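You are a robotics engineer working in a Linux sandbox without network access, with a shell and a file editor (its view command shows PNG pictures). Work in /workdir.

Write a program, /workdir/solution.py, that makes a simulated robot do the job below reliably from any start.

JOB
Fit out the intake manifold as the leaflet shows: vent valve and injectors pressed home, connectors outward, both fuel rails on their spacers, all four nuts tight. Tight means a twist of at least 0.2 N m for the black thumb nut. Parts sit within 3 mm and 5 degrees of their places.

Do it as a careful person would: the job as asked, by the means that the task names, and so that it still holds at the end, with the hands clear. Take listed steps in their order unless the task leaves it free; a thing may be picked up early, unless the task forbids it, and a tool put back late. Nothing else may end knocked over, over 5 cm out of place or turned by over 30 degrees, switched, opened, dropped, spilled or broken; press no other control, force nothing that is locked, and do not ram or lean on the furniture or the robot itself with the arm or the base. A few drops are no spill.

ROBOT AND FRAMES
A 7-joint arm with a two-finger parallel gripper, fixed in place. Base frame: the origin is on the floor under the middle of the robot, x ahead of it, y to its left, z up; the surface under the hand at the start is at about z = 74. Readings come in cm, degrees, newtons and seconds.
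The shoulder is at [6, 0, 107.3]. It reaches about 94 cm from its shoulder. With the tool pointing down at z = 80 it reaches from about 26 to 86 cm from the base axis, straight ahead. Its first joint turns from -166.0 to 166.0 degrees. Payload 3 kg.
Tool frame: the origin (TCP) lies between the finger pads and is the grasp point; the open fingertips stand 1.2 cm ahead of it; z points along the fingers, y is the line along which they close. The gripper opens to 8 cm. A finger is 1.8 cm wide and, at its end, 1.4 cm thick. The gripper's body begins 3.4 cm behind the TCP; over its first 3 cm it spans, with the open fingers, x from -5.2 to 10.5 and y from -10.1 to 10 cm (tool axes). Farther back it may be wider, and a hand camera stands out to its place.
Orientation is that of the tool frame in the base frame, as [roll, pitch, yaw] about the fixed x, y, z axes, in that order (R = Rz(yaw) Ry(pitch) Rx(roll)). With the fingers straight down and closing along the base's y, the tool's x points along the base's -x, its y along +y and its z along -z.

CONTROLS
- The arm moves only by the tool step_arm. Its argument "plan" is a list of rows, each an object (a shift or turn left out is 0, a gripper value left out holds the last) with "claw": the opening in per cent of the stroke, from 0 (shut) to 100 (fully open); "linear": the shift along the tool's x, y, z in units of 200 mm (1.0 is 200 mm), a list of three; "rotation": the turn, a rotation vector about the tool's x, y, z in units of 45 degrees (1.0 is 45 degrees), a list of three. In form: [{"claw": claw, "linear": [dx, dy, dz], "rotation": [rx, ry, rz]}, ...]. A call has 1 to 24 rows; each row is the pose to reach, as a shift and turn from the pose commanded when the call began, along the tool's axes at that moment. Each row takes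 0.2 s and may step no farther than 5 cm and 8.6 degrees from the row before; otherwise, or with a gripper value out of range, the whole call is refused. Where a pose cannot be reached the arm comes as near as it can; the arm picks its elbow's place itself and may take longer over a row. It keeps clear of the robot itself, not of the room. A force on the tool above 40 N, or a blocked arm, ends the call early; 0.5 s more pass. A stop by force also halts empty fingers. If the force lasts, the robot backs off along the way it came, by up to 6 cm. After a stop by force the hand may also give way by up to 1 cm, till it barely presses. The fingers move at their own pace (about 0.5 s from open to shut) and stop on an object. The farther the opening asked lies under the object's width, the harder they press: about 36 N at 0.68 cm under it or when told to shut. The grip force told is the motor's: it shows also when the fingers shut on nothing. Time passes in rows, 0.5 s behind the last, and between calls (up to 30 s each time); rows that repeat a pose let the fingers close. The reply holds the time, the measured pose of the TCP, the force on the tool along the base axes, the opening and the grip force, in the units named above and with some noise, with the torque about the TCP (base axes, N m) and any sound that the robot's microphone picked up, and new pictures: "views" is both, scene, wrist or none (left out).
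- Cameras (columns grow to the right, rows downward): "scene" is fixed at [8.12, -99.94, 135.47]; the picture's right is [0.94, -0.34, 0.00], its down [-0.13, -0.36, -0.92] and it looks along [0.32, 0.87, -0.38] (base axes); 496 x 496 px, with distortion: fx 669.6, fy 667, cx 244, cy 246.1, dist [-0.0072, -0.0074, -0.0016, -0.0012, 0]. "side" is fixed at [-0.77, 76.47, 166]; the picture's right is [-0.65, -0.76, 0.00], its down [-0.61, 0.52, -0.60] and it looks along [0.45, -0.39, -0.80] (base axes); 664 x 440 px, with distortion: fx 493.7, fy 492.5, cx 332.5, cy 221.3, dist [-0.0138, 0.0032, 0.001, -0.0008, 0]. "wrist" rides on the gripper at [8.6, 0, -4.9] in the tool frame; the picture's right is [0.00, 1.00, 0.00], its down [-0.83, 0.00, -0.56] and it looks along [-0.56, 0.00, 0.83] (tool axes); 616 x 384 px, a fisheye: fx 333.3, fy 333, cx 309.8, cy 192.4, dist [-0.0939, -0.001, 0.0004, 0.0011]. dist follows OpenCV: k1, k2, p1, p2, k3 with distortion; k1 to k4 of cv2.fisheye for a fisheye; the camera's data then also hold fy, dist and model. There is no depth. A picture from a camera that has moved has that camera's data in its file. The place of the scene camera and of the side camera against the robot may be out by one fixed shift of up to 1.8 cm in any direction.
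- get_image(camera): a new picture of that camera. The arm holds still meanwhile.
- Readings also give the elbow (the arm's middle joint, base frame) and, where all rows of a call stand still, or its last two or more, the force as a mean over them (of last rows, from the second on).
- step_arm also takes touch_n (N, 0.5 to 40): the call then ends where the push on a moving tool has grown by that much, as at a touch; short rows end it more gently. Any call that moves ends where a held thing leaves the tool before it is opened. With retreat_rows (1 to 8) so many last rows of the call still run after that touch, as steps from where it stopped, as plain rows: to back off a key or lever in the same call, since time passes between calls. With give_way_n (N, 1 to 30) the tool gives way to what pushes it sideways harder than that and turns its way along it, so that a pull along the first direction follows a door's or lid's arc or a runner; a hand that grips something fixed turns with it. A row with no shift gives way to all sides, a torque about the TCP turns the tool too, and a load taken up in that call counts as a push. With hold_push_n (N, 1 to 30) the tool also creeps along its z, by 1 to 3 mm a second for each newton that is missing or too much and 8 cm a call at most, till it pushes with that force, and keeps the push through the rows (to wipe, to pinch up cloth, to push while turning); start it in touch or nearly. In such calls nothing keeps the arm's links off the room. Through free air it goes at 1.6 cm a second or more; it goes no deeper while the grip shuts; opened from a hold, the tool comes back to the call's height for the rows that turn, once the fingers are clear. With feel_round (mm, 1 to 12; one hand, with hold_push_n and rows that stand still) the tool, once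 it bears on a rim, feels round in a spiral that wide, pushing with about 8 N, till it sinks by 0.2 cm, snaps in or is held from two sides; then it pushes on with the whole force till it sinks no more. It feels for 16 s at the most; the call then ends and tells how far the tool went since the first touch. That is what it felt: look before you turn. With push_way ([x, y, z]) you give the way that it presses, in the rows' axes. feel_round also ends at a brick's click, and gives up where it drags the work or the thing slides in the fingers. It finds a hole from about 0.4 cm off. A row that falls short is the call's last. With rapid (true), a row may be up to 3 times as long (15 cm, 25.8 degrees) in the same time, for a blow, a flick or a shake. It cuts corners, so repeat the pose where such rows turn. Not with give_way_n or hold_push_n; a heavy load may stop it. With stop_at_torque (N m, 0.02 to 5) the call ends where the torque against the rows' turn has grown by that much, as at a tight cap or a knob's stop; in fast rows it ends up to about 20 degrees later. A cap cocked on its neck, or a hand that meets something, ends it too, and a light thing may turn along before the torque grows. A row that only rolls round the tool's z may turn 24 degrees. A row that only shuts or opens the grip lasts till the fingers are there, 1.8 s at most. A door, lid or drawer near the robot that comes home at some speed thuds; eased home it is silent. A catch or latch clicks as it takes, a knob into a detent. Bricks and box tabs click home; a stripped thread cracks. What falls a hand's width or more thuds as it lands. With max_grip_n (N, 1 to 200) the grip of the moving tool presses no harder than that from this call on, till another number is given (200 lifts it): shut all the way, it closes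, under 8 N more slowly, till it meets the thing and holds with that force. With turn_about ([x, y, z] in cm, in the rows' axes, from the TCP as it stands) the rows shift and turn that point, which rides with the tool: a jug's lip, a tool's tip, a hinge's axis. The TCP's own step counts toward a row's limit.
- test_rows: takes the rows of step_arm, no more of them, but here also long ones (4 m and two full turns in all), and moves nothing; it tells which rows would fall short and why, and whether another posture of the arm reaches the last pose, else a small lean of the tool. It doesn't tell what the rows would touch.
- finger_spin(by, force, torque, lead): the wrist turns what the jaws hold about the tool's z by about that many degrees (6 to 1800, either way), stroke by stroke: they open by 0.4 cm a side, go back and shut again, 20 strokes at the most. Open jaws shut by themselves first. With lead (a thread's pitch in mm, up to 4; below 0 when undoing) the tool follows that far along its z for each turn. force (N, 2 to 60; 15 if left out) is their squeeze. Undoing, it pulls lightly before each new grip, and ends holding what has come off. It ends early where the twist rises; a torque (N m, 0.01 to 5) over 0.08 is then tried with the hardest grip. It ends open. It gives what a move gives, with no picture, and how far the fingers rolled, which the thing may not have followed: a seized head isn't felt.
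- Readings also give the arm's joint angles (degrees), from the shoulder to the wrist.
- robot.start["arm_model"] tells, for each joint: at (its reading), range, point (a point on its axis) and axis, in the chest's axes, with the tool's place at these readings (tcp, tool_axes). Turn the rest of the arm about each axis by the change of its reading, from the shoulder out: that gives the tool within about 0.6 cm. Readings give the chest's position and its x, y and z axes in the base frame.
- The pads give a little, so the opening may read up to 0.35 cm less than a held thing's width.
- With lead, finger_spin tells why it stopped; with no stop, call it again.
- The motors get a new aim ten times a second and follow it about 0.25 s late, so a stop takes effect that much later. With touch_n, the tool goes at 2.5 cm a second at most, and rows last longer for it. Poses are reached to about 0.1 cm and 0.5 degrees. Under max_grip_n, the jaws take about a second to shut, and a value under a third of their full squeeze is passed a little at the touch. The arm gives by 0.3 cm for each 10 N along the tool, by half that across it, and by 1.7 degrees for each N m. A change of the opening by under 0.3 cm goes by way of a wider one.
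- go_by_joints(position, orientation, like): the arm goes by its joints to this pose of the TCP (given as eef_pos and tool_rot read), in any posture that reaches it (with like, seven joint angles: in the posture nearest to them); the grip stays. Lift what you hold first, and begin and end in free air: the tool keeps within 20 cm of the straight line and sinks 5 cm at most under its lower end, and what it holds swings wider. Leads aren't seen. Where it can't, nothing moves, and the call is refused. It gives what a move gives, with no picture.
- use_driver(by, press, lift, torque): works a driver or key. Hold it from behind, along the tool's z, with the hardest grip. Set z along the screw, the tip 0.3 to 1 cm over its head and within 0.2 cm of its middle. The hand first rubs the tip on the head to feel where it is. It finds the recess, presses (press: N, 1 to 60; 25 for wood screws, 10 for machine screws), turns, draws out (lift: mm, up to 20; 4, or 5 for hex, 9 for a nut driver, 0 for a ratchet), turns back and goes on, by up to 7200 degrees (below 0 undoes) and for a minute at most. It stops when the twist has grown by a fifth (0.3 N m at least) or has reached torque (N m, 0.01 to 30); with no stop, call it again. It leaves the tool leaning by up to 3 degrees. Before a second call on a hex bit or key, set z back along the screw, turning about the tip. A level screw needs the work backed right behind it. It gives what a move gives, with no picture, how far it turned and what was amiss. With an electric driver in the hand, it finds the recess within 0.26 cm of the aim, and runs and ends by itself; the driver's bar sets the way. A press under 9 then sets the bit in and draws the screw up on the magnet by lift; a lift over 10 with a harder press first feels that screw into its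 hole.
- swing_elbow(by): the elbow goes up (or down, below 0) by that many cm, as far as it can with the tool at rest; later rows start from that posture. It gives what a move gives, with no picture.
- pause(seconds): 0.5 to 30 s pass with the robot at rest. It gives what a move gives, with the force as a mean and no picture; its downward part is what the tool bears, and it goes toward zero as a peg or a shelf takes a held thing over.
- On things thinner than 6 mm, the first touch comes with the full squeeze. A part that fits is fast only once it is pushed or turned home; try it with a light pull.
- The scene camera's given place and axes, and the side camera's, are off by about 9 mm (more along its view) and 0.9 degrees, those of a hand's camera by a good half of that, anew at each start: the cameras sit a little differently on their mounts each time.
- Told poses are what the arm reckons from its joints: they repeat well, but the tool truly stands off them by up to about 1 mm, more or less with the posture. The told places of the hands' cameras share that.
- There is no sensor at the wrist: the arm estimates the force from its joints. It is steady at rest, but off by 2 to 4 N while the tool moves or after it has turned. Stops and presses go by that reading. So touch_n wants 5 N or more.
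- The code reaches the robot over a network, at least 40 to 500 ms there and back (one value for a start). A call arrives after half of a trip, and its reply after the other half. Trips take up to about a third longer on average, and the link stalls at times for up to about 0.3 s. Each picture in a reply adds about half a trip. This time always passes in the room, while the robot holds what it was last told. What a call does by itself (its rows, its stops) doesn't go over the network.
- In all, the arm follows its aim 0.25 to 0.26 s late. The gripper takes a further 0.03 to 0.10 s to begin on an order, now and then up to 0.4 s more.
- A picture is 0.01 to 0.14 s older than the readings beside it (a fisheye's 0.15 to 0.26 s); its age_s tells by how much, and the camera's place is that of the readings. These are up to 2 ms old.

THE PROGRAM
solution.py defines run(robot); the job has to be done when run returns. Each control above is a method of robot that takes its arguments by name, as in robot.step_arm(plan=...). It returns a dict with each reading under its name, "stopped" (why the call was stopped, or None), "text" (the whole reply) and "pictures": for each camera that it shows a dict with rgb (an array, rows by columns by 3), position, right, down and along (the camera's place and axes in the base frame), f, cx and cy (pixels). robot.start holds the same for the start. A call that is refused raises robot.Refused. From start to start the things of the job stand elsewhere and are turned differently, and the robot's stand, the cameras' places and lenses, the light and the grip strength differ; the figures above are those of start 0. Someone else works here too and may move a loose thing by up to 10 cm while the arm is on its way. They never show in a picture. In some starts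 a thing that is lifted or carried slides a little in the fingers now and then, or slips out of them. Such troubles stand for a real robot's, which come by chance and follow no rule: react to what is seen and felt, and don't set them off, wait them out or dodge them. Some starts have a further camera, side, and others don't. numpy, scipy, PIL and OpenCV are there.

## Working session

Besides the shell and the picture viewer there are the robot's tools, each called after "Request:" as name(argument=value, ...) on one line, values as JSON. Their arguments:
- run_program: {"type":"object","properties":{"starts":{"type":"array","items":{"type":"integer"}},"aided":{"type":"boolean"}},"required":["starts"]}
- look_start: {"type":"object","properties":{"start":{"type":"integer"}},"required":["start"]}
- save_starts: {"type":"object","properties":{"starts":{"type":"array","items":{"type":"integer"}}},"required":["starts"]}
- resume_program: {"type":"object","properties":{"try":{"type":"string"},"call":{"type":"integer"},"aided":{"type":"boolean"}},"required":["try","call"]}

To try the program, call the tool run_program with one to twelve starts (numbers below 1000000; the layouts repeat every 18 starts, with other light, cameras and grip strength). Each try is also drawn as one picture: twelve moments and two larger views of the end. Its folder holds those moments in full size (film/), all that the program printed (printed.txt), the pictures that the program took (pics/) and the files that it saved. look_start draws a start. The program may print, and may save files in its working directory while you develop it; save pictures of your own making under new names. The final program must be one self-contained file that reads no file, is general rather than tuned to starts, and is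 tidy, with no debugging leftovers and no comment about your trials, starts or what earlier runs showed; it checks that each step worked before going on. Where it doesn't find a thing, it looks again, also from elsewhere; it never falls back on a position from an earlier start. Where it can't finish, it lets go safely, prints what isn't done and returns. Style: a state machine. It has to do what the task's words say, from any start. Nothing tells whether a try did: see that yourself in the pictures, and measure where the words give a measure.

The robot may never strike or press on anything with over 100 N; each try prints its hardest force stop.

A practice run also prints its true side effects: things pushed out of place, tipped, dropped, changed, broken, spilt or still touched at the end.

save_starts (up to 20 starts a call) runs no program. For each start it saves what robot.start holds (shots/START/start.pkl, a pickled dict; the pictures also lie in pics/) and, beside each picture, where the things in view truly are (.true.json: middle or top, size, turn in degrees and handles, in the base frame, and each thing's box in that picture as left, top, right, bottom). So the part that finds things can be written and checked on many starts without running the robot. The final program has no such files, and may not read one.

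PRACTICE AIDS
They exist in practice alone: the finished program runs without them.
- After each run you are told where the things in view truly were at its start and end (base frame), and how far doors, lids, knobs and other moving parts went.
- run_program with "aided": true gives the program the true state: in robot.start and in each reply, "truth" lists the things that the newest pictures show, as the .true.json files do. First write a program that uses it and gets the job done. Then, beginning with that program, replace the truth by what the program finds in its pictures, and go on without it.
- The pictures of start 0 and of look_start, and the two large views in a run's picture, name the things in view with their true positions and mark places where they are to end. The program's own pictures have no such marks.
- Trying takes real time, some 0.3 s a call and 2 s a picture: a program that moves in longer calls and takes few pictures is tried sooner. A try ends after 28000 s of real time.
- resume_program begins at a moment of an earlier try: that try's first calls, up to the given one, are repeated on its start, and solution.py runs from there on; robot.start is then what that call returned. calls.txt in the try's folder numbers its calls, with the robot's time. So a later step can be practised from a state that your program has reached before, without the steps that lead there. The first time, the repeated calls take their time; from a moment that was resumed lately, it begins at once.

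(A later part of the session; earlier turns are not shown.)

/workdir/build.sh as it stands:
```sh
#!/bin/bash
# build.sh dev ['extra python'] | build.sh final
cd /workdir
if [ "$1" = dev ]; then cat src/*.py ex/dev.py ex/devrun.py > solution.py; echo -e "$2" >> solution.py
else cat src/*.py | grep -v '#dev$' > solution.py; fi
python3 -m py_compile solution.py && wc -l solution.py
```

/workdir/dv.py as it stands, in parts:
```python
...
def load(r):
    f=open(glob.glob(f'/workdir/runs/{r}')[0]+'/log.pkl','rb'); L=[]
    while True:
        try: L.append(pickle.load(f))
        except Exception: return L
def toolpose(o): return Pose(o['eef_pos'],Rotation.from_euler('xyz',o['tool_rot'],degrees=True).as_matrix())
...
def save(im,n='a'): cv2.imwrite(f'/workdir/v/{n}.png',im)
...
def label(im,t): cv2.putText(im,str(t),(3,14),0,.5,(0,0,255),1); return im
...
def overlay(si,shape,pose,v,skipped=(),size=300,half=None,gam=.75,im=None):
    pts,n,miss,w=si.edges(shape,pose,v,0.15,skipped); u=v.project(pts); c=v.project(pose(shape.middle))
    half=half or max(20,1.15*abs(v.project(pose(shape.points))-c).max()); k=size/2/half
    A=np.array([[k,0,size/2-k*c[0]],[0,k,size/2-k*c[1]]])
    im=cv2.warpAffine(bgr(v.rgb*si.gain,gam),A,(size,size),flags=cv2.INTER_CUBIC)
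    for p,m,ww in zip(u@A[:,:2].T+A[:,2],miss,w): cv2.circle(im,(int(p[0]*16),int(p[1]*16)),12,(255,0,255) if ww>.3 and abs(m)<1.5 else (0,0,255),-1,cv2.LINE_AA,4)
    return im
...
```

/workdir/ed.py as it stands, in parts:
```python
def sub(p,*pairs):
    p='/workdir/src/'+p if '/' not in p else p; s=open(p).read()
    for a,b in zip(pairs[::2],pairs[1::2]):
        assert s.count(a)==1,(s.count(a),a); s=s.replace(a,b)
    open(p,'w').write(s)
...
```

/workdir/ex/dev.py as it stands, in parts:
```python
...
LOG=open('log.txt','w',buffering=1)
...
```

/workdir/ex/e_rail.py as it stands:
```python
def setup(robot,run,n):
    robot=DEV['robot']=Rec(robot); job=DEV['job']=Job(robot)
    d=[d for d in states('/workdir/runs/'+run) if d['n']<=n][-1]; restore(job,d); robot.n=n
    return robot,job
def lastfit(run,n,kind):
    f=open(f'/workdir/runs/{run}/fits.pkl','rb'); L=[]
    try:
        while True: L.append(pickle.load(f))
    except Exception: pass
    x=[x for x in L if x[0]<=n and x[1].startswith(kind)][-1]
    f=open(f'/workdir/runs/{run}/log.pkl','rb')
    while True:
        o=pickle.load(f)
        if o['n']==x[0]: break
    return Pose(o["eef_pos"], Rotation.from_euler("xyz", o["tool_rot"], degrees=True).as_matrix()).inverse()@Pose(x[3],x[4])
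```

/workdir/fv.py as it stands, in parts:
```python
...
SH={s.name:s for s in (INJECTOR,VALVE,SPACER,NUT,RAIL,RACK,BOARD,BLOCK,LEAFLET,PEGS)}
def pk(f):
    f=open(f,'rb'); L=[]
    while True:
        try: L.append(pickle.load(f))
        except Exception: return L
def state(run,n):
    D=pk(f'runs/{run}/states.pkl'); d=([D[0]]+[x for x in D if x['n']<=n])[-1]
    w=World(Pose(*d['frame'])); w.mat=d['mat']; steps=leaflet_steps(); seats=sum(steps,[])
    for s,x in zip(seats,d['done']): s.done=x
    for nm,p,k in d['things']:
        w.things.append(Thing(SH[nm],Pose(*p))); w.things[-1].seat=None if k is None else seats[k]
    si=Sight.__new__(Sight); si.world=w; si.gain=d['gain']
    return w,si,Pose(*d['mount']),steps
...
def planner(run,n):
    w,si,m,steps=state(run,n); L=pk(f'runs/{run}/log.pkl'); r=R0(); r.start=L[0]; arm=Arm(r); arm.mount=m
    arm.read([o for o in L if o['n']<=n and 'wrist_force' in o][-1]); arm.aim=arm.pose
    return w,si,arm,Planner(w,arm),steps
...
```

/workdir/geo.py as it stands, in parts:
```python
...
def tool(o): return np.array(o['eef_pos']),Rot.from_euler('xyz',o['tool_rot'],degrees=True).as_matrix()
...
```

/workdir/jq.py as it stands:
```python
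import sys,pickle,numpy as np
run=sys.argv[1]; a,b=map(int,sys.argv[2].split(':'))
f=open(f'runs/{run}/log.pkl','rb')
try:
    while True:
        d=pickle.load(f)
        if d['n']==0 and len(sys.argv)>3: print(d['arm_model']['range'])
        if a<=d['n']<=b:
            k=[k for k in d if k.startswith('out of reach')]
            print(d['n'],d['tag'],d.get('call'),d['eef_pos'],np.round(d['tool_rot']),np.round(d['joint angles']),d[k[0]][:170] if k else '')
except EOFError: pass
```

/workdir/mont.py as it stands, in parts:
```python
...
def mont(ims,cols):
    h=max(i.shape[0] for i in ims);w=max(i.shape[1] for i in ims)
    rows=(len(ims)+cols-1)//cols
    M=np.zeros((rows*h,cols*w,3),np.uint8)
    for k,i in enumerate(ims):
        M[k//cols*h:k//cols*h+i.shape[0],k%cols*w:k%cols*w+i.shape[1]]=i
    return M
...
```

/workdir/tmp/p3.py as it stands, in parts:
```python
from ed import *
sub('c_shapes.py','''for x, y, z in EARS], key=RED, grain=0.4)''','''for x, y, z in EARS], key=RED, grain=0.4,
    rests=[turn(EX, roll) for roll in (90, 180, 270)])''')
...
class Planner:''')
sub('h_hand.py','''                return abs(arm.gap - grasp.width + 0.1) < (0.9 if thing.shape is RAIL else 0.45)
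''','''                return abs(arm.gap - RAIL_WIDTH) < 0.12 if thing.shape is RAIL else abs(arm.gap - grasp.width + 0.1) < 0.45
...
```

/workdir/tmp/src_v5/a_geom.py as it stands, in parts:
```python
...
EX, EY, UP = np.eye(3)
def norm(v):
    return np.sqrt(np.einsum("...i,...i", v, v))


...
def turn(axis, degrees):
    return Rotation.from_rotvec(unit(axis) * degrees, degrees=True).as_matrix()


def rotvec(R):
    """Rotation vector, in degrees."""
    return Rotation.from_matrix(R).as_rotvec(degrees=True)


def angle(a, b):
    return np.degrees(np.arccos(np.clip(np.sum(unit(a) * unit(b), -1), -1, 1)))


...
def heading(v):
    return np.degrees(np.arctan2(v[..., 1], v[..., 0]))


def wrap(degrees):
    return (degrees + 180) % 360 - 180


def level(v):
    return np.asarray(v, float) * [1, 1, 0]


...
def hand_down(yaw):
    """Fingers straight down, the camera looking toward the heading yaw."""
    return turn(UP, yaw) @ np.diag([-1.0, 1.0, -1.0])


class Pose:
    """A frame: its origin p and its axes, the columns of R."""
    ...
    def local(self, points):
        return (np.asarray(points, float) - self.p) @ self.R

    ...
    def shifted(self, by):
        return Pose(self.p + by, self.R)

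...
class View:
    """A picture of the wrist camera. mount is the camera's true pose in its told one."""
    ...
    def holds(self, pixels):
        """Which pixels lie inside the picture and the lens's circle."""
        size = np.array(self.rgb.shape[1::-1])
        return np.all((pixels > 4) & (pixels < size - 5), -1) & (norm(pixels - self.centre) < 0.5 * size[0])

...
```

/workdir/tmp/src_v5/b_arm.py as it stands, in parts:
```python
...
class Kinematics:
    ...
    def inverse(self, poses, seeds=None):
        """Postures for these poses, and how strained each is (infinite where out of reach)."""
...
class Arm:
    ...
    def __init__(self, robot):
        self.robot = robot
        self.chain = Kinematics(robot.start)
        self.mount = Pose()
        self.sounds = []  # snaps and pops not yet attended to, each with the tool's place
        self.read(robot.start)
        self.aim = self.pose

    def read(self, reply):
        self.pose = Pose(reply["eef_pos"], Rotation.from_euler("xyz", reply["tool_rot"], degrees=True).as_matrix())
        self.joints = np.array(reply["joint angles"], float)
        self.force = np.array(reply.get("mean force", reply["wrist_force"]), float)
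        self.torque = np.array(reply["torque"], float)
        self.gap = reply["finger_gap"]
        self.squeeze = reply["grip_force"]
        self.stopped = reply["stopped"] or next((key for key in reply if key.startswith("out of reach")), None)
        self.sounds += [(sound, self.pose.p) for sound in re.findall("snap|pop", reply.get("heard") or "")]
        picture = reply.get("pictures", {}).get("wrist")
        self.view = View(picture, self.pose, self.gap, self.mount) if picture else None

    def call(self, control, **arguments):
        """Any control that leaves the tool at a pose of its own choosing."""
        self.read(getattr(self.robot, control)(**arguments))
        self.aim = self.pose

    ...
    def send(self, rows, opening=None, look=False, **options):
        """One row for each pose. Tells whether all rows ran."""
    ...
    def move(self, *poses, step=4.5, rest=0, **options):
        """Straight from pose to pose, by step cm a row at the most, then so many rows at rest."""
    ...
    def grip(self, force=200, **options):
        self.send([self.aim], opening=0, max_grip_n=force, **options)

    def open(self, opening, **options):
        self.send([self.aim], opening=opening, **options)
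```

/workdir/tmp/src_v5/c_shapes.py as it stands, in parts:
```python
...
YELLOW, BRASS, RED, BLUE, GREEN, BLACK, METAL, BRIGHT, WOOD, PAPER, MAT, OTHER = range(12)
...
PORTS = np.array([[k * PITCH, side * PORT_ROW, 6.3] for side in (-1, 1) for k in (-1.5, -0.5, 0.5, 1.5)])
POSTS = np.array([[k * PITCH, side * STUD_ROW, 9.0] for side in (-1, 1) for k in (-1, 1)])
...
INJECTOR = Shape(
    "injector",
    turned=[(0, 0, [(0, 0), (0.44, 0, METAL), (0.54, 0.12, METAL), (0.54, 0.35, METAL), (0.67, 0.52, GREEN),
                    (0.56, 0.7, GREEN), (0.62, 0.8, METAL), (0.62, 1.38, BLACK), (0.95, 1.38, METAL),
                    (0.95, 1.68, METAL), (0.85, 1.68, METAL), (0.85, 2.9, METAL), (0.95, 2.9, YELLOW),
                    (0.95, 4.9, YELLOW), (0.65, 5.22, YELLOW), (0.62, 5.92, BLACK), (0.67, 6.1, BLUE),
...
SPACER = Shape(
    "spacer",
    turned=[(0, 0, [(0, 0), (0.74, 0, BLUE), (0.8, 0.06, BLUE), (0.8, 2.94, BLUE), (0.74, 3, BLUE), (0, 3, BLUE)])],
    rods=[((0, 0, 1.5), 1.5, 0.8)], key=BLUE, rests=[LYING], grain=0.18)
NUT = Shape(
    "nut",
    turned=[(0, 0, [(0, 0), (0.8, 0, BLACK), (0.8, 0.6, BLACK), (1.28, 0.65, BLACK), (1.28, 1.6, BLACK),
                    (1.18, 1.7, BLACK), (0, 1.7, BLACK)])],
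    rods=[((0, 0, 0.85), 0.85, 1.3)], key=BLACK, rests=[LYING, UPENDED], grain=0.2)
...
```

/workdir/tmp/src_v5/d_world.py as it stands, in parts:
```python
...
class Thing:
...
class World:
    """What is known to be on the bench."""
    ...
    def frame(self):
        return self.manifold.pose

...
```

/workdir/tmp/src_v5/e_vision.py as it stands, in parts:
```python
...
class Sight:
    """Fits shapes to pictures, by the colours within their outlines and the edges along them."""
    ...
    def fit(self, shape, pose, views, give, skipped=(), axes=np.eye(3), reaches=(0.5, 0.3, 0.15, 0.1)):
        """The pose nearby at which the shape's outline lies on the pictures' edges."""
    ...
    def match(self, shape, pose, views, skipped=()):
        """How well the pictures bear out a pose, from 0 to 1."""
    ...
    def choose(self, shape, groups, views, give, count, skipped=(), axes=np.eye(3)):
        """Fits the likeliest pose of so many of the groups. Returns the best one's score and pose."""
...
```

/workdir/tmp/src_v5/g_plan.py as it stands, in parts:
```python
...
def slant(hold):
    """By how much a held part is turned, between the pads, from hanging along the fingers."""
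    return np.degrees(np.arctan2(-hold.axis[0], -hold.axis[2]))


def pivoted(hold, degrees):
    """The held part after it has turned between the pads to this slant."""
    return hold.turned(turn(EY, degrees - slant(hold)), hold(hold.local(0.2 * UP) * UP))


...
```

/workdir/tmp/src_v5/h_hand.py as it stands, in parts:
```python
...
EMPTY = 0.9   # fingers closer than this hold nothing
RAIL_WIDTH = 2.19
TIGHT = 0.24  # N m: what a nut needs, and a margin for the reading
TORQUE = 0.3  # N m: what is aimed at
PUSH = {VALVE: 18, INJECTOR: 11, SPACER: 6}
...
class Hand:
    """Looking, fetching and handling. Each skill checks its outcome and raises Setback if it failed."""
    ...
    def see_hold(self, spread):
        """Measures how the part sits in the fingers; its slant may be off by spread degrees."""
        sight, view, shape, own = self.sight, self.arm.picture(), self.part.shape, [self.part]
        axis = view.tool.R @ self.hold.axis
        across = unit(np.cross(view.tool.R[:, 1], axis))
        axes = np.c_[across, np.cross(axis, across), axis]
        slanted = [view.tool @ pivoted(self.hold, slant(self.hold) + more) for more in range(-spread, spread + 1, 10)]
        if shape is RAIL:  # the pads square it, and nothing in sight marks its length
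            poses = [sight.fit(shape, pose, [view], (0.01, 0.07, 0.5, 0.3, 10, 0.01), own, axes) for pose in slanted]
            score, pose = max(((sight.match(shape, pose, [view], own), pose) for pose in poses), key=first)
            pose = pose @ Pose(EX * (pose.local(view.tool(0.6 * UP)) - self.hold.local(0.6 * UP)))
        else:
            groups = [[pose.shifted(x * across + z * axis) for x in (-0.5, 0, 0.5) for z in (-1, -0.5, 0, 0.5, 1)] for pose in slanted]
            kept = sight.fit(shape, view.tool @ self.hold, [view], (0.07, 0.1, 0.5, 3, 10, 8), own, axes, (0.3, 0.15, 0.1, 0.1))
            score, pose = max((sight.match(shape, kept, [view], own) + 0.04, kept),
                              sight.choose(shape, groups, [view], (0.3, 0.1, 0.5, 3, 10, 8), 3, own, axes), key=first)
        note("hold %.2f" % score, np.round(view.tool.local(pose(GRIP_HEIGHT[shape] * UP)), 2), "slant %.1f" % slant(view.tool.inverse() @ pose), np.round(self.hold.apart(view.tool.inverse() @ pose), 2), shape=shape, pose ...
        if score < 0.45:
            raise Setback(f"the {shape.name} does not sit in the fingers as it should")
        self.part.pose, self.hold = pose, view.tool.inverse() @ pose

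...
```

View /workdir/v/a.png

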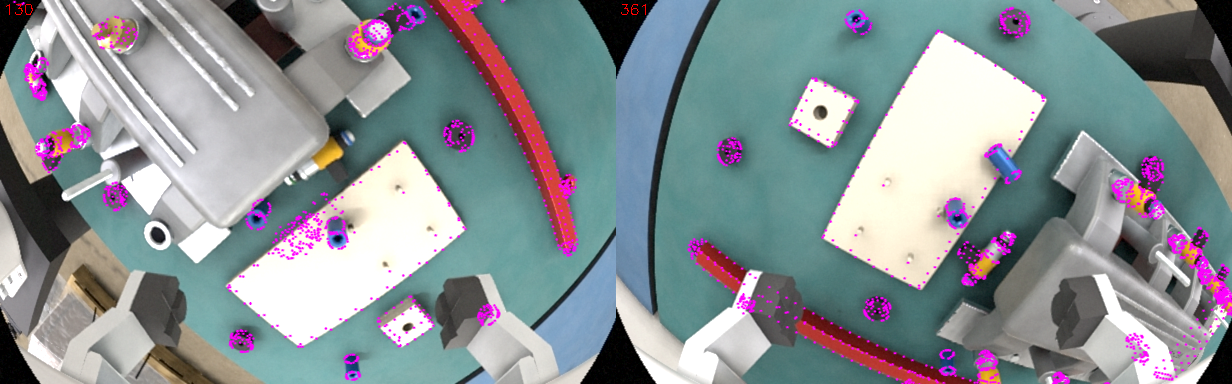

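```bash
cd /workdir && python3 ls.py 028_start118 380:404 v | cut -c1-170; cat > h3.py <<'E'
from fv import *
H=pickle.load(open('tmp/holds.pkl','rb')); ims=[]
def mk(h):
    d=h['st']; w=World(Pose(*d['frame'])); w.mat=d['mat']
    si=Sight.__new__(Sight); si.world=w; si.gain=d['gain']
    return w,si,View(h['pic'],toolpose(h['o']),h['o']['finger_gap'],Pose(*d['mount']))
if __name__=='__main__':
  for h in H:
    T=toolpose(h['o']); P=T@Pose(*h['est']); t=min(h['t']['tilt'],180-h['t']['tilt'])
    if h['nm'] in('spacer','nut') and h['tag']=='FIT' and h['idx']==0 and (h['righted'] or abs(t-angle(P.axis,UP))>4):
        w,si,v=mk(h); e=(h['t']['centre']-P(SH[h['nm']].middle))@T.R
        ims.append(label(overlay(si,SH[h['nm']],P,v,(),290,half=100),'%s %d r%d %s'%(h['run'][-3:],h['n'],h['righted'],e.round(1))))
  save(mont(ims,5))
E
python3 h3.py
```

```text
  #380 3 p=[48.03 -31.95 91.2] F=[.1 .7 -.1] gap=1.56/21
line err [.03 .08 .01] [.22 -.08 -.24]
  #381 11 {touch_n: 5} p=[48.04 -31.98 89.78] F=[-.5 -.7 .9] gap=1.56/22
  #382 16 {touch_n: 8} p=[48.0 -32.0 85.57] F=[1.1 -2.6 .2] gap=1.56/21
home True [-. .03 .18]
  #383 1 p=[47.99 -31.94 85.5] F=[.3 2.0 -1.7] gap=2.46/0
  #384 4 p=[48.11 -31.83 90.92] F=[.2 -.5 -1.7] gap=2.46/0
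== CHECK spacer t=1032
  #385 6P p=[44.9 -29.51 94.91] F=[.8 -.8 -2.4] gap=7.95/0
  #386 11P p=[51.66 -34.68 100.71] F=[-.6 1.1 .1] gap=7.95/0
check .82 [.04 .03 -.22] [1. -1.1 .1] at [11.2 -7.8 10.3] t2 TRUE [.07 -.11 -.17] t0 y-46.0/90
== CHOOSE spacer t=1037
== PICK spacer t=1037
  #387 go_by_joints p=[54.17 -68.49 100.72] F=[.7 -2.2 -5.8] gap=7.95/0
  #388 9P p=[54.31 -68.48 82.66] F=[-.1 -3.4 -4.2] gap=3.03/0
confirm 3 .76 [.11 29.6] at [50.7 . 1.5] t1 TRUE [.05 .03 .05] t0 y167.0/12
grasp c2.8 w1.6/3.0 True [50.7 . 2.4] h-149 p39 r0
  #389 4 p=[53.78 -67.76 81.82] F=[.1 -4.6 -4.4] gap=3.03/0
  #390 15 {touch_n: 7} p=[56.06 -71.6 76.45] F=[.3 .8 .4] gap=3.03/0
  #391 1 {max_grip_n: 200} p=[56.06 -71.6 76.48] F=[.5 .6 .8] gap=1.56/21
  #392 4 p=[56.12 -71.59 79.4] F=[.7 .1 -.6] gap=1.56/21
== RIGHT spacer t=1067
  #393 18 p=[55.93 -44.14 84.58] F=[.0 2.5 1.6] gap=1.56/21
  #394 3 {max_grip_n: 3} p=[55.94 -44.14 84.57] F=[.1 2.1 .8] gap=1.59/2
  #395 11 {touch_n: 14} p=[55.97 -42.09 84.59] F=[-.9 -1.3 -.7] gap=1.59/3
  #396 1 {max_grip_n: 200} p=[55.97 -42.11 84.58] F=[-.8 -1.4 -.9] gap=1.56/21
  #397 5P p=[55.93 -42.95 84.61] F=[-.8 -.1 -.1] gap=1.56/21
hold .81 [-.99 .05 .67] slant -29.6 [1.64 17.63] at [20.7 -.1 9.] t25 TRUE [1.45 -.13 -.84] t36 y140.0/-17
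== FIT spacer t=1079
placing c0.7 [-11.18 7.8 9.] [-11. 8.3 12.5] h-115 p29 r0
  #398 23 p=[61.71 -9.89 93.71] F=[-.8 -2.0 -4.3] gap=1.56/21
  #399 3 p=[63.92 -9.89 94.28] F=[-.8 -1.4 -2.3] gap=1.56/21
  #400 5P p=[64.18 -9.93 92.73] F=[-.9 -2.4 -1.3] gap=1.56/21
hold .82 [-1.03 .08 .7] slant -28.8 [.05 .84] at [-11.2 7.7 16.7] t1 TRUE [1.48 -.15 -.87] t10 y-161.0/45
line up [-.03 -.08 -.01] [.07 .84]
  #401 3 p=[64.25 -10.0 92.41] F=[-.6 -1.7 -1.1] gap=1.56/21
line err [.01 -. .06] [.1 .23 -.]
  #402 11 {touch_n: 5} p=[64.26 -10.01 90.93] F=[.8 -.4 1.2] gap=1.56/21
  #403 16 {touch_n: 8} p=[64.28 -9.96 90.27] F=[-1.0 .2 1.1] gap=1.56/21 row 5: TOUCH aske
home False [.04 .04 3.72]
  #404 8 p=[64.22 -10.01 94.19] F=[.6 -.1 -2.5] gap=1.56/21
placing c0.7 [-11.18 7.8 9.] [-10.8 8.2 12.5] h-145 p28 r0
```

View /workdir/v/a.png

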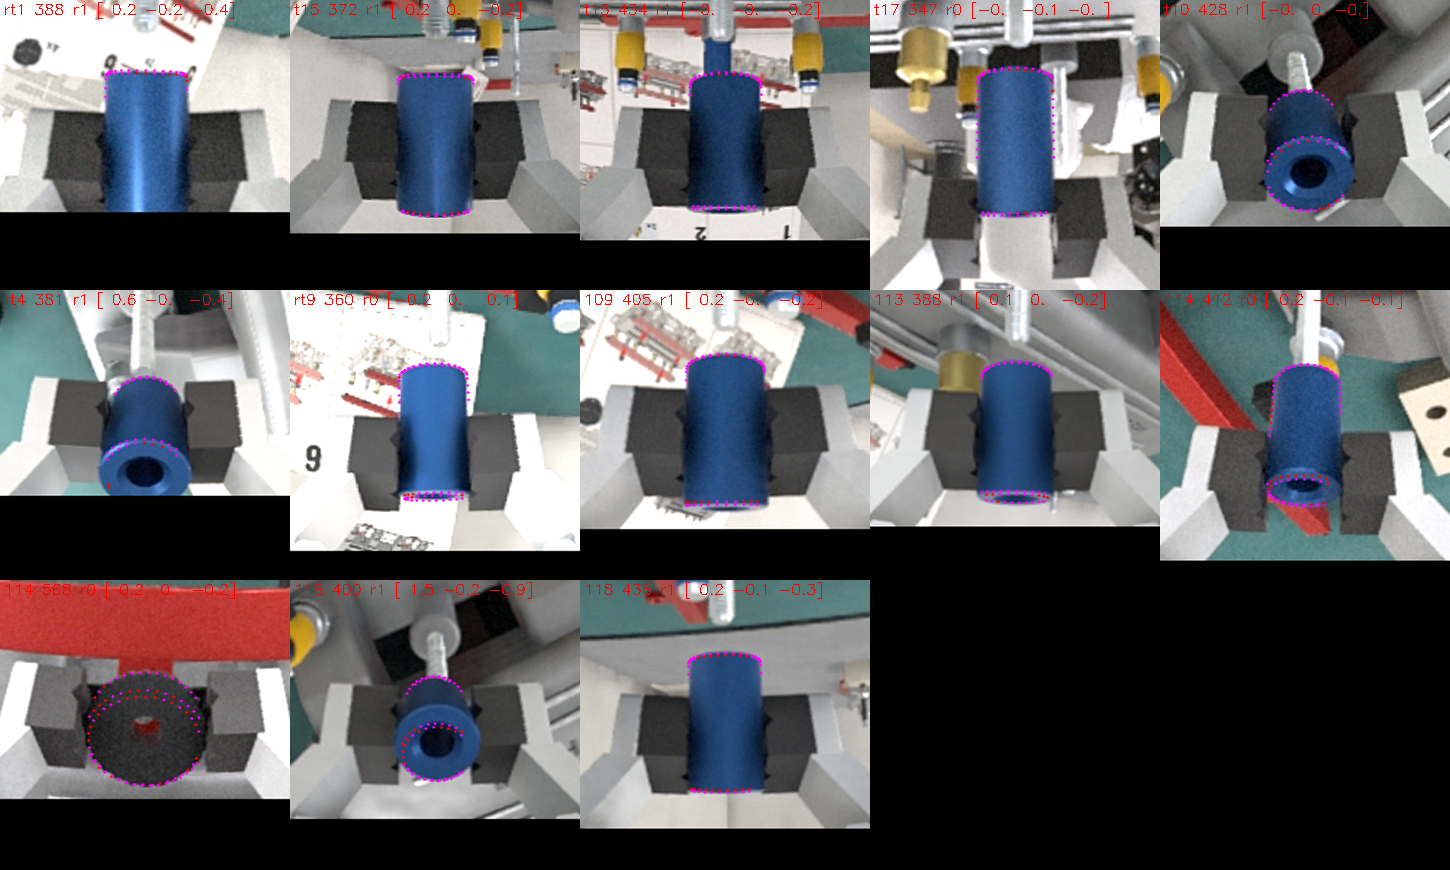

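```bash
cd /workdir && cat > h4.py <<'E'
from h3 import *
class A: pass
def trial(h,prior,spread):
    w,si,v=mk(h); a=A(); a.picture=lambda:v; a.chain=None; a.gap=h['o']['finger_gap']; a.squeeze=h['o']['grip_force']; a.width=a.gap+0.0013*a.squeeze
    hand=Hand.__new__(Hand); hand.arm=a; hand.sight=si; hand.world=w; hand.part=Thing(SH[h['nm']],Pose()); hand.hold=prior
    try: hand.see_hold(spread)
    except Setback: return None
    return hand.hold
S.note=lambda *a,**k:None
nm=sys.argv[1]
for r in (0,1):
    out=[]
    for h in H:
        if h['nm']==nm and h['tag']=='FIT' and h['idx']==0 and (h['righted']>0)==r:
            T=toolpose(h['o']); prior=Pose(*h['prev']); t=min(h['t']['tilt'],180-h['t']['tilt'])
            if r: prior=pivoted(Pose(*h['pick']),28 if slant(prior)>15 else -12 if slant(prior)>-35 else -28)
            g=trial(h,prior,40 if r else 20); e=(h['t']['centre']-(T@g)(SH[nm].middle))@T.R; up=slant(Pose(R=T.R.T))
            out.append((*e,abs(t-angle((T@g).axis,UP))))
            if r or out[-1][3]>2.5 or norm(e)>0.3: print(h['run'],h['n'],'pick %.0f prior %.0f est %.1f true %.0f+-%d'%(slant(Pose(*h['pick'])),slant(prior),slant(g),up,t),e)
    if out: print(r,len(out),np.mean(out,0),np.std(out,0))
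E
python3 h4.py spacer; cp -r src tmp/src_v6; python3 - <<'E'
from ed import *
sub('c_shapes.py','''[(0, 0), (0.74, 0, BLUE), (0.8, 0.06, BLUE), (0.8, 2.94, BLUE), (0.74, 3, BLUE), (0, 3, BLUE)])],''',
'''[(0.34, 0.06), (0.74, 0, BLUE), (0.8, 0.06, BLUE), (0.8, 2.94, BLUE), (0.74, 3, BLUE),
                    (0.34, 2.94, BLUE), (0.34, 0.06, BLUE)])],''')
E
python3 h4.py spacer
```

```text
015_start16 436 pick 23 prior 23 est 23.2 true 23+-3 [ 0.07  0.12 -0.27]
015_start17 347 pick 30 prior 30 est 35.6 true 30+-1 [-0.04 -0.1  -0.05]
015_start7 402 pick 20 prior 20 est 22.6 true 20+-0 [-0.06  0.04 -0.01]
016_start9 360 pick 19 prior 19 est 23.8 true 19+-1 [-0.15  0.02  0.05]
028_start114 381 pick 30 prior 30 est 32.6 true 30+-0 [ 0.03 -0.1  -0.12]
028_start114 412 pick -0 prior -0 est 6.3 true -0+-0 [ 0.19 -0.11 -0.13]
0 66 [-0.03 -0.03 -0.03  0.86] [0.06 0.06 0.06 1.19]
015_start1 388 pick 89 prior 28 est 32.7 true 33+-1 [ 0.23 -0.17 -0.37]
015_start15 372 pick 90 prior 28 est 32.7 true 35+-2 [ 0.23  0.01 -0.24]
015_start15 434 pick 72 prior 28 est 24.9 true 27+-8 [-0.01 -0.04 -0.2 ]
016_start10 428 pick -40 prior -12 est -24.4 true -34+-0 [ 0.95 -0.03 -0.57]
016_start4 381 pick -90 prior -12 est -22.7 true -23+-9 [ 0.74  0.01 -0.36]
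028_start109 405 pick 69 prior 28 est 23.3 true 25+-7 [ 0.22 -0.13 -0.23]
028_start113 388 pick 60 prior -12 est 21.1 true 15+-2 [ 0.43 -0.   -0.51]
028_start118 400 pick -40 prior -12 est -28.5 true -30+-10 [ 1.58 -0.17 -0.94]
028_start118 438 pick 79 prior 28 est 30.6 true 31+-6 [ 0.17 -0.11 -0.28]
1 9 [ 0.51 -0.07 -0.41  5.12] [0.47 0.07 0.22 2.99]
015_start14 362 pick 10 prior 10 est 12.6 true 10+-0 [-0.09 -0.05 -0.1 ]
015_start16 436 pick 23 prior 23 est 23.2 true 23+-3 [ 0.07  0.12 -0.27]
015_start17 347 pick 30 prior 30 est 36.2 true 30+-1 [-0.04 -0.1  -0.05]
015_start7 402 pick 20 prior 20 est 22.7 true 20+-0 [-0.05  0.04 -0.01]
016_start9 360 pick 19 prior 19 est 24.5 true 19+-1 [-0.16  0.03  0.06]
016_start9 378 pick 0 prior 0 est 5.9 true 0+-1 [-0.06  0.1  -0.01]
016_start9 393 pick 10 prior 10 est 12.3 true 10+-0 [-0.03  0.02  0.01]
028_start114 381 pick 30 prior 30 est 33.5 true 30+-0 [ 0.04 -0.1  -0.13]
028_start114 412 pick -0 prior -0 est 8.6 true -0+-0 [ 0.23 -0.11 -0.15]
0 66 [-0.03 -0.03 -0.03  1.04] [0.07 0.06 0.06 1.54]
015_start1 388 pick 89 prior 28 est 32.7 true 33+-1 [ 0.23 -0.17 -0.37]
015_start15 372 pick 90 prior 28 est 32.7 true 35+-2 [ 0.23  0.01 -0.24]
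015_start15 434 pick 72 prior 28 est 24.9 true 27+-8 [-0.01 -0.04 -0.2 ]
016_start10 428 pick -40 prior -12 est -23.8 true -34+-0 [ 0.98 -0.04 -0.58]
016_start4 381 pick -90 prior -12 est -29.3 true -23+-9 [ 0.59 -0.05 -0.38]
028_start109 405 pick 69 prior 28 est 24.4 true 25+-7 [ 0.23 -0.13 -0.24]
028_start113 388 pick 60 prior -12 est 15.1 true 15+-2 [ 0.74  0.02 -0.82]
028_start118 400 pick -40 prior -12 est -30.2 true -30+-10 [ 1.36 -0.16 -0.79]
028_start118 438 pick 79 prior 28 est 30.6 true 31+-6 [ 0.17 -0.11 -0.28]
1 9 [ 0.5  -0.08 -0.43  4.57] [0.42 0.07 0.23 3.65]
```

```bash
cd /workdir && cat > h5.py <<'E'
from h3 import *
for h in H:
    if h['nm']=='spacer' and h['tag']=='RIGHT':
        T=toolpose(h['o']); up=slant(Pose(R=T.R.T)); t=min(h['t']['tilt'],180-h['t']['tilt']); est=Pose(*h['est']); pr=Pose(*h['prev'])
        s=min((up-t,up+t),key=lambda s:abs(s-slant(est)))
        P=pivoted(pr,s); print(h['run'],h['n'],'prev %.0f'%slant(pr),pr(SPACER.middle),'est %.0f true %.0f (%.0f+-%d)'%(slant(est),s,up,t),'true c',T.local(h['t']['centre']),'pred',P(SPACER.middle),'est',est(SPACER.middle))
E
python3 h5.py
```

```text
015_start1 386 prev 89 [ 0.04 -0.03  0.79] est 33 true 33 (-0+-33) true c [ 0.27 -0.03  0.43] pred [ 0.02 -0.03  0.84] est [-0.03  0.05  0.74]
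015_start15 370 prev 90 [ 0.12 -0.05  0.55] est 35 true 37 (0+-37) true c [0.23 0.02 0.3 ] pred [ 0.07 -0.05  0.65] est [ 0.06 -0.01  0.52]
015_start15 431 prev 72 [-0.09 -0.06  0.74] est 26 true 19 (-0+-19) true c [0.04 0.01 0.62] pred [-0.14 -0.06  0.79] est [-0.1  -0.02  0.81]
016_start10 425 prev -40 [-0.66  0.04  0.61] est -34 true -34 (8+-42) true c [-0.37  0.02  0.63] pred [-0.61  0.04  0.66] est [-0.4   0.05  0.69]
016_start4 379 prev -90 [ 0.03 -0.01  0.59] est -23 true -31 (-0+-31) true c [-0.17 -0.03  0.3 ] pred [ 0.02 -0.01  0.56] est [ 0.15 -0.01  0.37]
028_start109 403 prev 69 [-0.31  0.08  0.74] est 25 true 18 (-0+-18) true c [-0.05  0.02  0.47] pred [-0.25  0.08  0.69] est [-0.26  0.03  0.68]
028_start113 386 prev 60 [-0.43 -0.08  0.72] est 15 true 13 (-0+-13) true c [-0.18 -0.03  0.57] pred [-0.36 -0.08  0.67] est [-0.37 -0.05  0.78]
028_start118 397 prev -40 [-0.62  0.09  0.72] est -30 true -40 (-4+-36) true c [ 0.01 -0.07  0.61] pred [-0.63  0.09  0.72] est [-1.44  0.06  1.45]
028_start118 435 prev 79 [-0.19  0.    0.89] est 31 true 25 (0+-25) true c [ 0.19 -0.07  0.6 ] pred [-0.16  0.    0.85] est [-0.09  0.05  0.9 ]
```

```bash
cd /workdir && cp tmp/src_v6/c_shapes.py src/ && python3 - <<'E'
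from ed import *
sub('h_hand.py','''            kept = sight.fit(shape, view.tool @ self.hold, [view], (0.07, 0.1, 0.5, 3, 10, 8), own, axes, (0.3, 0.15, 0.1, 0.1))
            score, pose = max((sight.match(shape, kept, [view], own) + 0.04, kept),
                              sight.choose(shape, groups, [view], (0.3, 0.1, 0.5, 3, 10, 8), 3, own, axes), key=first)
''','''            score, pose = sight.choose(shape, groups, [view], (0.3, 0.1, 0.5, 3, 10, 8), 3, own, axes)
            options = [(score - 0.06 * abs(across @ (pose.p - view.tool(self.hold.p))), pose)]
            for give, credit in [(10, 0.04)] + [(0.5, 0.1)] * (shape in (SPACER, NUT) and spread < 30):  # a stub's slant shows poorly
                kept = sight.fit(shape, view.tool @ self.hold, [view], (0.07, 0.1, 0.5, 3, give, 8), own, axes, (0.3, 0.15, 0.1, 0.1))
                options.append((sight.match(shape, kept, [view], own) + credit, kept))
            score, pose = max(options, key=first)
            askew = wrap(2 * heading(pose.R.T @ view.tool.R[:, 1]) - 180) / 2
            if shape is INJECTOR and abs(askew) < 13 and abs(self.arm.width - INJECTOR_WIDTH) < 0.028:
                pose = pose @ Pose(R=turn(UP, askew))  # the connector's end lies flat on a pad
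''','RAIL_WIDTH = 2.19\n','RAIL_WIDTH = 2.19\nINJECTOR_WIDTH = 3.505  # over its connector\n')
sub('b_arm.py','''        self.read(robot.start)
''','''        self.widths = collections.deque(maxlen=3)
        self.read(robot.start)
''','''        self.squeeze = reply["grip_force"]
''','''        self.squeeze = reply["grip_force"]
        self.widths.append(self.gap + 0.0013 * self.squeeze)
        self.width = np.mean(self.widths)  # of what has been held for a while, allowing for the pads' give
''')
E
python3 h4.py spacer; python3 h4.py nut; cat > h6.py <<'E'
from h3 import *
rows=[]; cache={}
for h in H:
    if h['nm']=='injector' and h['tag']=='FIT' and h['idx']==0 and h['o']['finger_gap']>3:
        if h['run'] not in cache: cache={h['run']:{o['n']:o for o in pk('runs/%s/log.pkl'%h['run'])}}
        B=cache[h['run']]; T=toolpose(h['o']); w90=lambda a:(a+45)%90-45
        o=[B[k] for k in range(h['n']-2,h['n']+1)]
        rows.append((np.mean([x['finger_gap'] for x in o]),np.mean([x['grip_force'] for x in o]),abs(w90(h['t']['yaw']-heading(T.R[:,1])))))
R=np.array(rows); z=R[:,2]<1.2; c=np.polyfit(R[z,1],R[z,0],1); print(c); e=R[:,0]+0.0013*R[:,1]-3.505
print(np.percentile(e[z],[0,2,10,50,90,98,100]).round(3).tolist()); print([(round(a),round(b,3)) for a,b in sorted(zip(R[~z,2].tolist(),e[~z].tolist()))])
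E
python3 h6.py
```

```text
015_start16 436 pick 23 prior 23 est 22.9 true 23+-3 [ 0.06  0.12 -0.27]
028_start114 412 pick -0 prior -0 est 6.3 true -0+-0 [ 0.19 -0.11 -0.13]
0 66 [-0.03 -0.03 -0.03  0.48] [0.06 0.06 0.06 0.83]
015_start1 388 pick 89 prior 28 est 32.7 true 33+-1 [ 0.23 -0.17 -0.37]
015_start15 372 pick 90 prior 28 est 32.7 true 35+-2 [ 0.23  0.01 -0.24]
015_start15 434 pick 72 prior 28 est 24.9 true 27+-8 [-0.01 -0.04 -0.2 ]
016_start10 428 pick -40 prior -12 est -24.4 true -34+-0 [ 0.95 -0.03 -0.57]
016_start4 381 pick -90 prior -12 est -22.7 true -23+-9 [ 0.74  0.01 -0.36]
028_start109 405 pick 69 prior 28 est 23.3 true 25+-7 [ 0.22 -0.13 -0.23]
028_start113 388 pick 60 prior -12 est 21.1 true 15+-2 [ 0.43 -0.   -0.51]
028_start118 400 pick -40 prior -12 est -28.5 true -30+-10 [ 1.58 -0.17 -0.94]
028_start118 438 pick 79 prior 28 est 30.6 true 31+-6 [ 0.17 -0.11 -0.28]
1 9 [ 0.51 -0.07 -0.41  5.12] [0.47 0.07 0.22 2.99]
0 33 [-0.03 -0.03 -0.01  0.48] [0.08 0.06 0.05 0.29]
[-0.   3.5]
[-0.029, -0.021, -0.018, 0.001, 0.018, 0.03, 0.033]
[(2, 0.023), (2, 0.027), (3, 0.047), (3, 0.044), (4, 0.056), (4, 0.048), (5, 0.048), (7, 0.03), (7, 0.061), (7, 0.068), (7, 0.055), (8, 0.075), (9, 0.083), (10, 0.075), (10, 0.062), (10, 0.077), (10, 0.085), (10, 0.079), (10, 0.075), (11, 0.076), (11, 0.08), (11, 0.081), (11, 0.067), (11, 0.089), (11, 0.055), (11, 0.082), (11, 0.086), (11, 0.068), (11, 0.086), (11, 0.082), (11, 0.086), (11, 0.061), (11, 0.068), (12, 0.073), (12, 0.076), (12, 0.081), (13, 0.083), (15, 0.067), (17, 0.085), (19, 0.073), (19, 0.081), (22, 0.042), (24, 0.045), (32, -0.044), (34, -0.073), (36, -0.084)]
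```

```bash
cd /workdir && python3 - <<'E'
from ed import *
sub('b_arm.py','''        self.widths = collections.deque(maxlen=3)
''','','''        self.widths.append(self.gap + 0.0013 * self.squeeze)
        self.width = np.mean(self.widths)  # of what has been held for a while, allowing for the pads' give
''','''        self.width = self.gap + 0.0013 * self.squeeze  # allowing for the pads' give
''')
E
cat > k1.py <<'E'
from fv import *
import glob
w,si,arm,pl,steps=planner('028_start114',282); ch=arm.chain; print(ch.shoulder)
for z in (76,83,86,89,92):
    rs=np.arange(26,39,2); q,s=ch.inverse([Pose([r,0,z],hand_down(0)) for r in rs]); print(z,[(int(r),int(a),round(float(b),1)) for r,a,b in zip(rs,q[:,3],s)])
for n in (269,275): 
    o=[o for o in pk('runs/028_start114/log.pkl') if o['n']==n][0]; print(ch.inverse([toolpose(o)]),o['joint angles'])
for d in sorted(glob.glob('runs/01[56]_*')):
    w,*_=state(d[5:],20); print(d[14:],norm(level(w.frame(PORTS)-ch.shoulder)).min().round(1),norm(level(w.frame(POSTS)-ch.shoulder)).min().round(1),end='; ')
E
python3 k1.py; python3 jq.py 028_start114 574:612 | cut -c1-200
```

```text
[  6.01   0.01 107.3 ]
76 [(26, 184, inf), (28, 181, inf), (30, 178, 1.6), (32, 175, 1.1), (34, 172, 0.7), (36, 169, 0.4), (38, 166, 0.1)]
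83 [(26, 191, inf), (28, 187, inf), (30, 183, inf), (32, 180, inf), (34, 177, 1.2), (36, 173, 0.8), (38, 170, 0.4)]
86 [(26, 192, inf), (28, 188, inf), (30, 184, inf), (32, 181, inf), (34, 177, 1.3), (36, 174, 0.9), (38, 170, 0.5)]
89 [(26, 191, inf), (28, 188, inf), (30, 184, inf), (32, 180, inf), (34, 177, 1.3), (36, 173, 0.8), (38, 170, 0.4)]
92 [(26, 189, inf), (28, 186, inf), (30, 183, inf), (32, 179, 1.7), (34, 176, 1.2), (36, 172, 0.7), (38, 169, 0.3)]
(array([[ -18.88,  -24.35,    2.82,  177.38,   35.77,   41.35, -142.85]]), array([inf])) [-65.7, -38.0, 57.9, 173.8, 63.8, 62.8, -161.6]
(array([[ -15.54,  -12.31,    3.24,  175.74,   44.41,   32.34, -151.46]]), array([1.27])) [-72.7, -25.2, 67.7, 172.7, 67.2, 50.0, -165.9]
1 41.5 44.5; 13 34.7 37.4; 14 36.5 39.3; 15 35.0 38.4; 16 41.8 45.2; 17 34.8 37.8; 7 41.7 44.0; 8 36.9 40.3; 0 35.6 39.4; 10 40.0 43.3; 11 36.7 39.9; 12 36.9 40.2; 3 36.7 40.0; 4 41.6 44.2; 6 24.9 27.3; 9 41.5 44.1; 574 FIT step_arm [35.44, 2.66, 94.14] [ 179.  -30. -179.] [-25. -15.  29. 152.   9.  72.  -4.] 
575 TIGHTEN step_arm [33.08, 2.77, 91.83] [-180.    0. -165.] [-47. -69.  70. 172.  67.  72. -54.] 
576 TIGHTEN step_arm [33.09, 2.81, 89.33] [-180.    0. -165.] [-49. -66.  76. 172.  73.  68. -55.] 
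577 TIGHTEN finger_spin [33.2, 2.83, 89.13] [-179.   -0.  179.] [-47. -61.  74. 172.  70.  63. -38.] 
578 TIGHTEN step_arm [33.18, 2.79, 92.12] [-179.    0.  179.] [-45. -64.  67. 172.  63.  67. -36.] 
579 RECOVER step_arm [33.16, 2.8, 92.12] [-179.    0.  179.] [-45. -64.  67. 172.  63.  67. -36.] 
580 RECOVER step_arm [33.14, 2.87, 96.05] [-179.    0.  179.] [-47. -74.  61. 170.  58.  78. -37.] 
581 CHECK go_by_joints [35.49, -0.48, 98.02] [180.  11. -54.] [  -4.  -35.   -1.  165.    9.   58. -136.] 
582 CHECK step_arm [35.48, -0.48, 98.03] [180.  11. -54.] [  -4.  -35.   -1.  165.    9.   57. -136.] 
583 CHECK go_by_joints [37.48, 3.33, 98.03] [ 180.  -34. -174.] [  2. -11.   3. 143.   0.  82.  -0.] 
584 CHECK step_arm [37.48, 3.34, 97.96] [ 180.  -34. -174.] [  3. -11.   3. 143.   0.  82.  -1.] 
585 TIGHTEN step_arm [33.1, 2.81, 91.79] [-180.    0.  180.] [-45. -64.  67. 172.  64.  68. -37.] 
586 TIGHTEN step_arm [33.13, 2.79, 89.27] [-180.   -0.  180.] [-47. -61.  74. 172.  70.  63. -39.] 
587 TIGHTEN finger_spin [33.15, 2.8, 88.99] [-180.   -0. -150.] [-43. -50.  68. 173.  63.  53. -65.] 
588 TIGHTEN finger_spin [33.23, 2.74, 88.79] [179.  -1. -58.] [ -41.  -46.   66.  174.   60.   49. -154.] 
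589 TIGHTEN finger_spin [33.18, 2.78, 88.63] [180.  -1. -95.] [ -41.  -46.   67.  174.   60.   48. -118.] 
590 TIGHTEN finger_spin [33.18, 2.8, 88.62] [179.  -1. -63.] [ -40.  -45.   66.  174.   59.   48. -149.] 
591 TIGHTEN finger_spin [33.13, 2.85, 88.64] [-179.    1.  140.] [-44. -52.  71. 173.  65.  53.   5.] 
592 TIGHTEN finger_spin [33.2, 2.84, 88.75] [-180.    1.  106.] [-42. -49.  68. 174.  62.  51.  41.] 
593 TIGHTEN finger_spin [33.14, 2.94, 88.55] [-180.    1.  108.] [-44. -52.  71. 173.  65.  53.  37.] 
594 TIGHTEN finger_spin [33.29, 2.77, 88.6] [-179.    1.  156.] [-42. -47.  68. 174.  62.  49.  -9.] 
595 TIGHTEN finger_spin [33.04, 2.81, 88.63] [-180.    1.  143.] [-44. -53.  71. 174.  67.  54.   0.] 
596 TIGHTEN finger_spin [33.22, 2.96, 88.84] [179.   0.  75.] [-47. -62.  76. 173.  72.  62.  66.] 
597 TIGHTEN step_arm [33.21, 2.93, 93.89] [179.   0.  75.] [-46. -72.  66. 172.  63.  74.  67.] 
598 CHECK go_by_joints [35.53, -0.5, 98.05] [180.  11. -54.] [  -5.  -35.    0.  165.   10.   58. -136.] 
599 CHECK step_arm [35.51, -0.44, 98.03] [-180.   11.  -54.] [  -5.  -35.   -0.  165.   10.   57. -137.] 
600 CHECK go_by_joints [37.45, 3.34, 98.05] [-180.  -34. -174.] [  4. -11.   3. 143.   0.  82.  -0.] 
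601 CHECK step_arm [37.54, 3.29, 97.95] [-180.  -34. -174.] [  3. -11.   2. 143.   0.  82.  -0.] 
602 TIGHTEN step_arm [33.14, 2.79, 91.4] [180.   0. 180.] [ 49. -51. -59. 174. -55.  55.  42.] 
603 TIGHTEN step_arm [33.14, 2.79, 90.03] [180.   0. 180.] [ 52. -50. -64. 174. -59.  53.  44.] row 4 (row 4: the arm would meet the robot's body; short by 0.6 cm and 0.0 degrees)
604 RECOVER step_arm [33.12, 2.79, 94.06] [180.   0. 180.] [ 49. -58. -56. 172. -52.  62.  42.] 
605 CHECK go_by_joints [35.55, -0.48, 98.06] [-180.   11.  -54.] [  -4.  -35.   -1.  165.    9.   57. -136.] 
606 CHECK step_arm [35.41, -0.45, 98.05] [-180.   11.  -54.] [  -4.  -35.   -1.  165.    9.   57. -136.] 
607 CHECK go_by_joints [37.47, 3.29, 98.05] [ 180.  -34. -174.] [  4. -11.   1. 143.   0.  82.  -0.] 
608 CHECK step_arm [37.47, 3.3, 97.92] [-180.  -34. -174.] [  5. -11.   2. 144.   0.  82.   0.] 
609 TIGHTEN step_arm [33.14, 2.78, 91.38] [-180.    0. -180.] [ 49. -51. -59. 174. -55.  55.  42.] 
610 TIGHTEN step_arm [33.17, 2.77, 90.05] [-180.    0. -180.] [ 52. -50. -63. 174. -59.  53.  44.] row 4 (row 4: the arm would meet the robot's body; short by 0.7 cm and 0.0 degrees)
611 RECOVER step_arm [33.06, 2.82, 94.1] [-180.    0. -180.] [ 49. -58. -55. 172. -52.  62.  42.] 
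612 CHECK go_by_joints [35.51, -0.48, 98.04] [-180.   11.  -54.] [  -4.  -35.   -1.  165.    9.   57. -136.] 
```

```bash
cd /workdir && cat > ex/e10.py <<'E'
def run(robot):
    robot,job=setup(robot,'028_start118',590); arm,hand,w,pl=job.arm,job.hand,job.world,job.planner
    P=lambda *a:print(*a,file=LOG)
    try:
        home=min((w.frame@s.pose for s in job.steps[4]),key=lambda o:norm(o.p-arm.pose.p)); low=home(1.45*UP); R0=arm.pose.R
        def yaw(): return round(rotvec(R0.T@arm.pose.R)[2],1)
        def tq(): return round(float(arm.torque@arm.pose.axis),3)
        def stroke(deg,step,**k):
            a=arm.aim; n=int(abs(deg)/step)
            ran=arm.send([a@Pose(R=turn(UP,deg*(i+1)/n)) for i in range(n)],**k); P('stroke',deg,step,k,ran,'yaw',yaw(),'T',tq(),arm.force,np.round(arm.pose.p-low,2))
        def reset(z=0.3,y=-40): arm.open(3.9); P('open T',tq()); arm.move(Pose(low+z*UP,R0@turn(UP,y)),rest=1)
        for z in (0.95,0.6,0.35):
            reset(z,0); arm.call('finger_spin',by=1800,force=15,torque=0.22,lead=1.0); P('spin',arm.stopped,np.round(arm.pose.p-low,2))
        for th in (0.05,0.1):
            reset(); stroke(72,3,stop_at_torque=th)
        for th in (0.2,0.25,0.3,0.35):
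            reset(); arm.grip(); P('grip T',tq()); stroke(72,3,stop_at_torque=th); arm.move(arm.aim,rest=2); P('rest T',tq())
        for k in range(2):
            reset(y=40); arm.grip(); stroke(-80,4)
        for k in range(3):
            reset(); arm.grip()
            for j in range(5): stroke(16,4)
        reset(y=40); arm.grip(); stroke(-80,4)
        for th in (0.1,0.2,0.2): reset(); arm.grip(); stroke(96,4,stop_at_torque=th)
        reset(); arm.move(arm.aim.shifted(6*UP))
    except Exception: print(traceback.format_exc(),file=LOG); print(traceback.format_exc()[-600:])
E
./build.sh dev "$(cat ex/e_rail.py ex/e10.py)"
```

```text
2328 solution.py
```

Request:
resume_program(try="028_start118", call=590, aided=true)

```text
start 118: the program ran to its end; ended at 2409 s after 86 calls; force stops 0; side effects: none; picture: runs/029_start118/film.png
truly, at the start (base frame, cm): rail spacer middle [38.8, -29.1, 75.5], turned -103.0 degrees; rail spacer middle [45.3, -53.8, 76.3], turned -66.0 degrees; rail spacer middle [58.9, -42.4, 75.5], turned -53.0 degrees; rail spacer middle [56.0, -71.7, 75.5], turned 167.0 degrees; fuel rail middle [75.5, 9.4, 75.2], turned -94.0 degrees; fuel rail middle [76.3, -49.2, 75.2], turned -90.0 degrees; fuel injector middle [48.2, 23.9, 74.9], turned 100.0 degrees; fuel injector middle [58.2, 21.5, 74.9], turned 51.0 degrees; fuel injector middle [65.9, 3.3, 74.9], turned 131.0 degrees; fuel injector middle [40.8, 15.0, 74.9], turned 169.0 degrees; fuel injector middle [40.6, 0.7, 74.9], turned 163.0 degrees; fuel injector middle [89.2, 7.3, 74.9], turned -20.0 degrees; fuel injector middle [69.7, 23.1, 74.9], turned 84.0 degrees; fuel injector middle [37.8, 5.6, 74.9], turned -5.0 degrees; black thumb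 nut middle [66.1, -60.1, 74.8], turned 91.0 degrees; black thumb nut middle [68.3, -47.1, 74.8], turned 52.0 degrees
truly, at the end (base frame, cm): rail spacer middle [48.2, -9.8, 84.5], turned -75.0 degrees; rail spacer middle [48.1, -32.2, 84.5], turned -46.0 degrees; rail spacer middle [63.7, -32.2, 84.5], turned -29.0 degrees; rail spacer middle [63.8, -9.8, 84.5], turned 109.0 degrees; fuel rail middle [46.9, -21.0, 85.6], turned -90.0 degrees; fuel rail middle [65.1, -21.0, 85.6], turned 90.0 degrees; fuel injector middle [45.0, -37.8, 82.3], turned -90.0 degrees; fuel injector middle [67.0, -37.8, 82.3], turned 91.0 degrees; fuel injector middle [67.0, -26.6, 82.3], turned 91.0 degrees; fuel injector middle [67.0, -4.2, 82.3], turned 90.0 degrees; fuel injector middle [45.0, -15.4, 82.3], turned -90.0 degrees; fuel injector middle [45.0, -4.2, 82.3], turned -91.0 degrees; fuel injector middle [67.0, -15.4, 82.3], turned 90.0 degrees; fuel injector middle [45.0, -26.6, 82.3], turned -88.0 degrees; black thumb nut middle [66.1, -60.1, 74.8], turned 91.0 degrees; black thumb nut middle [48.2, -9.8, 87.6], turned 47.0 degrees
```

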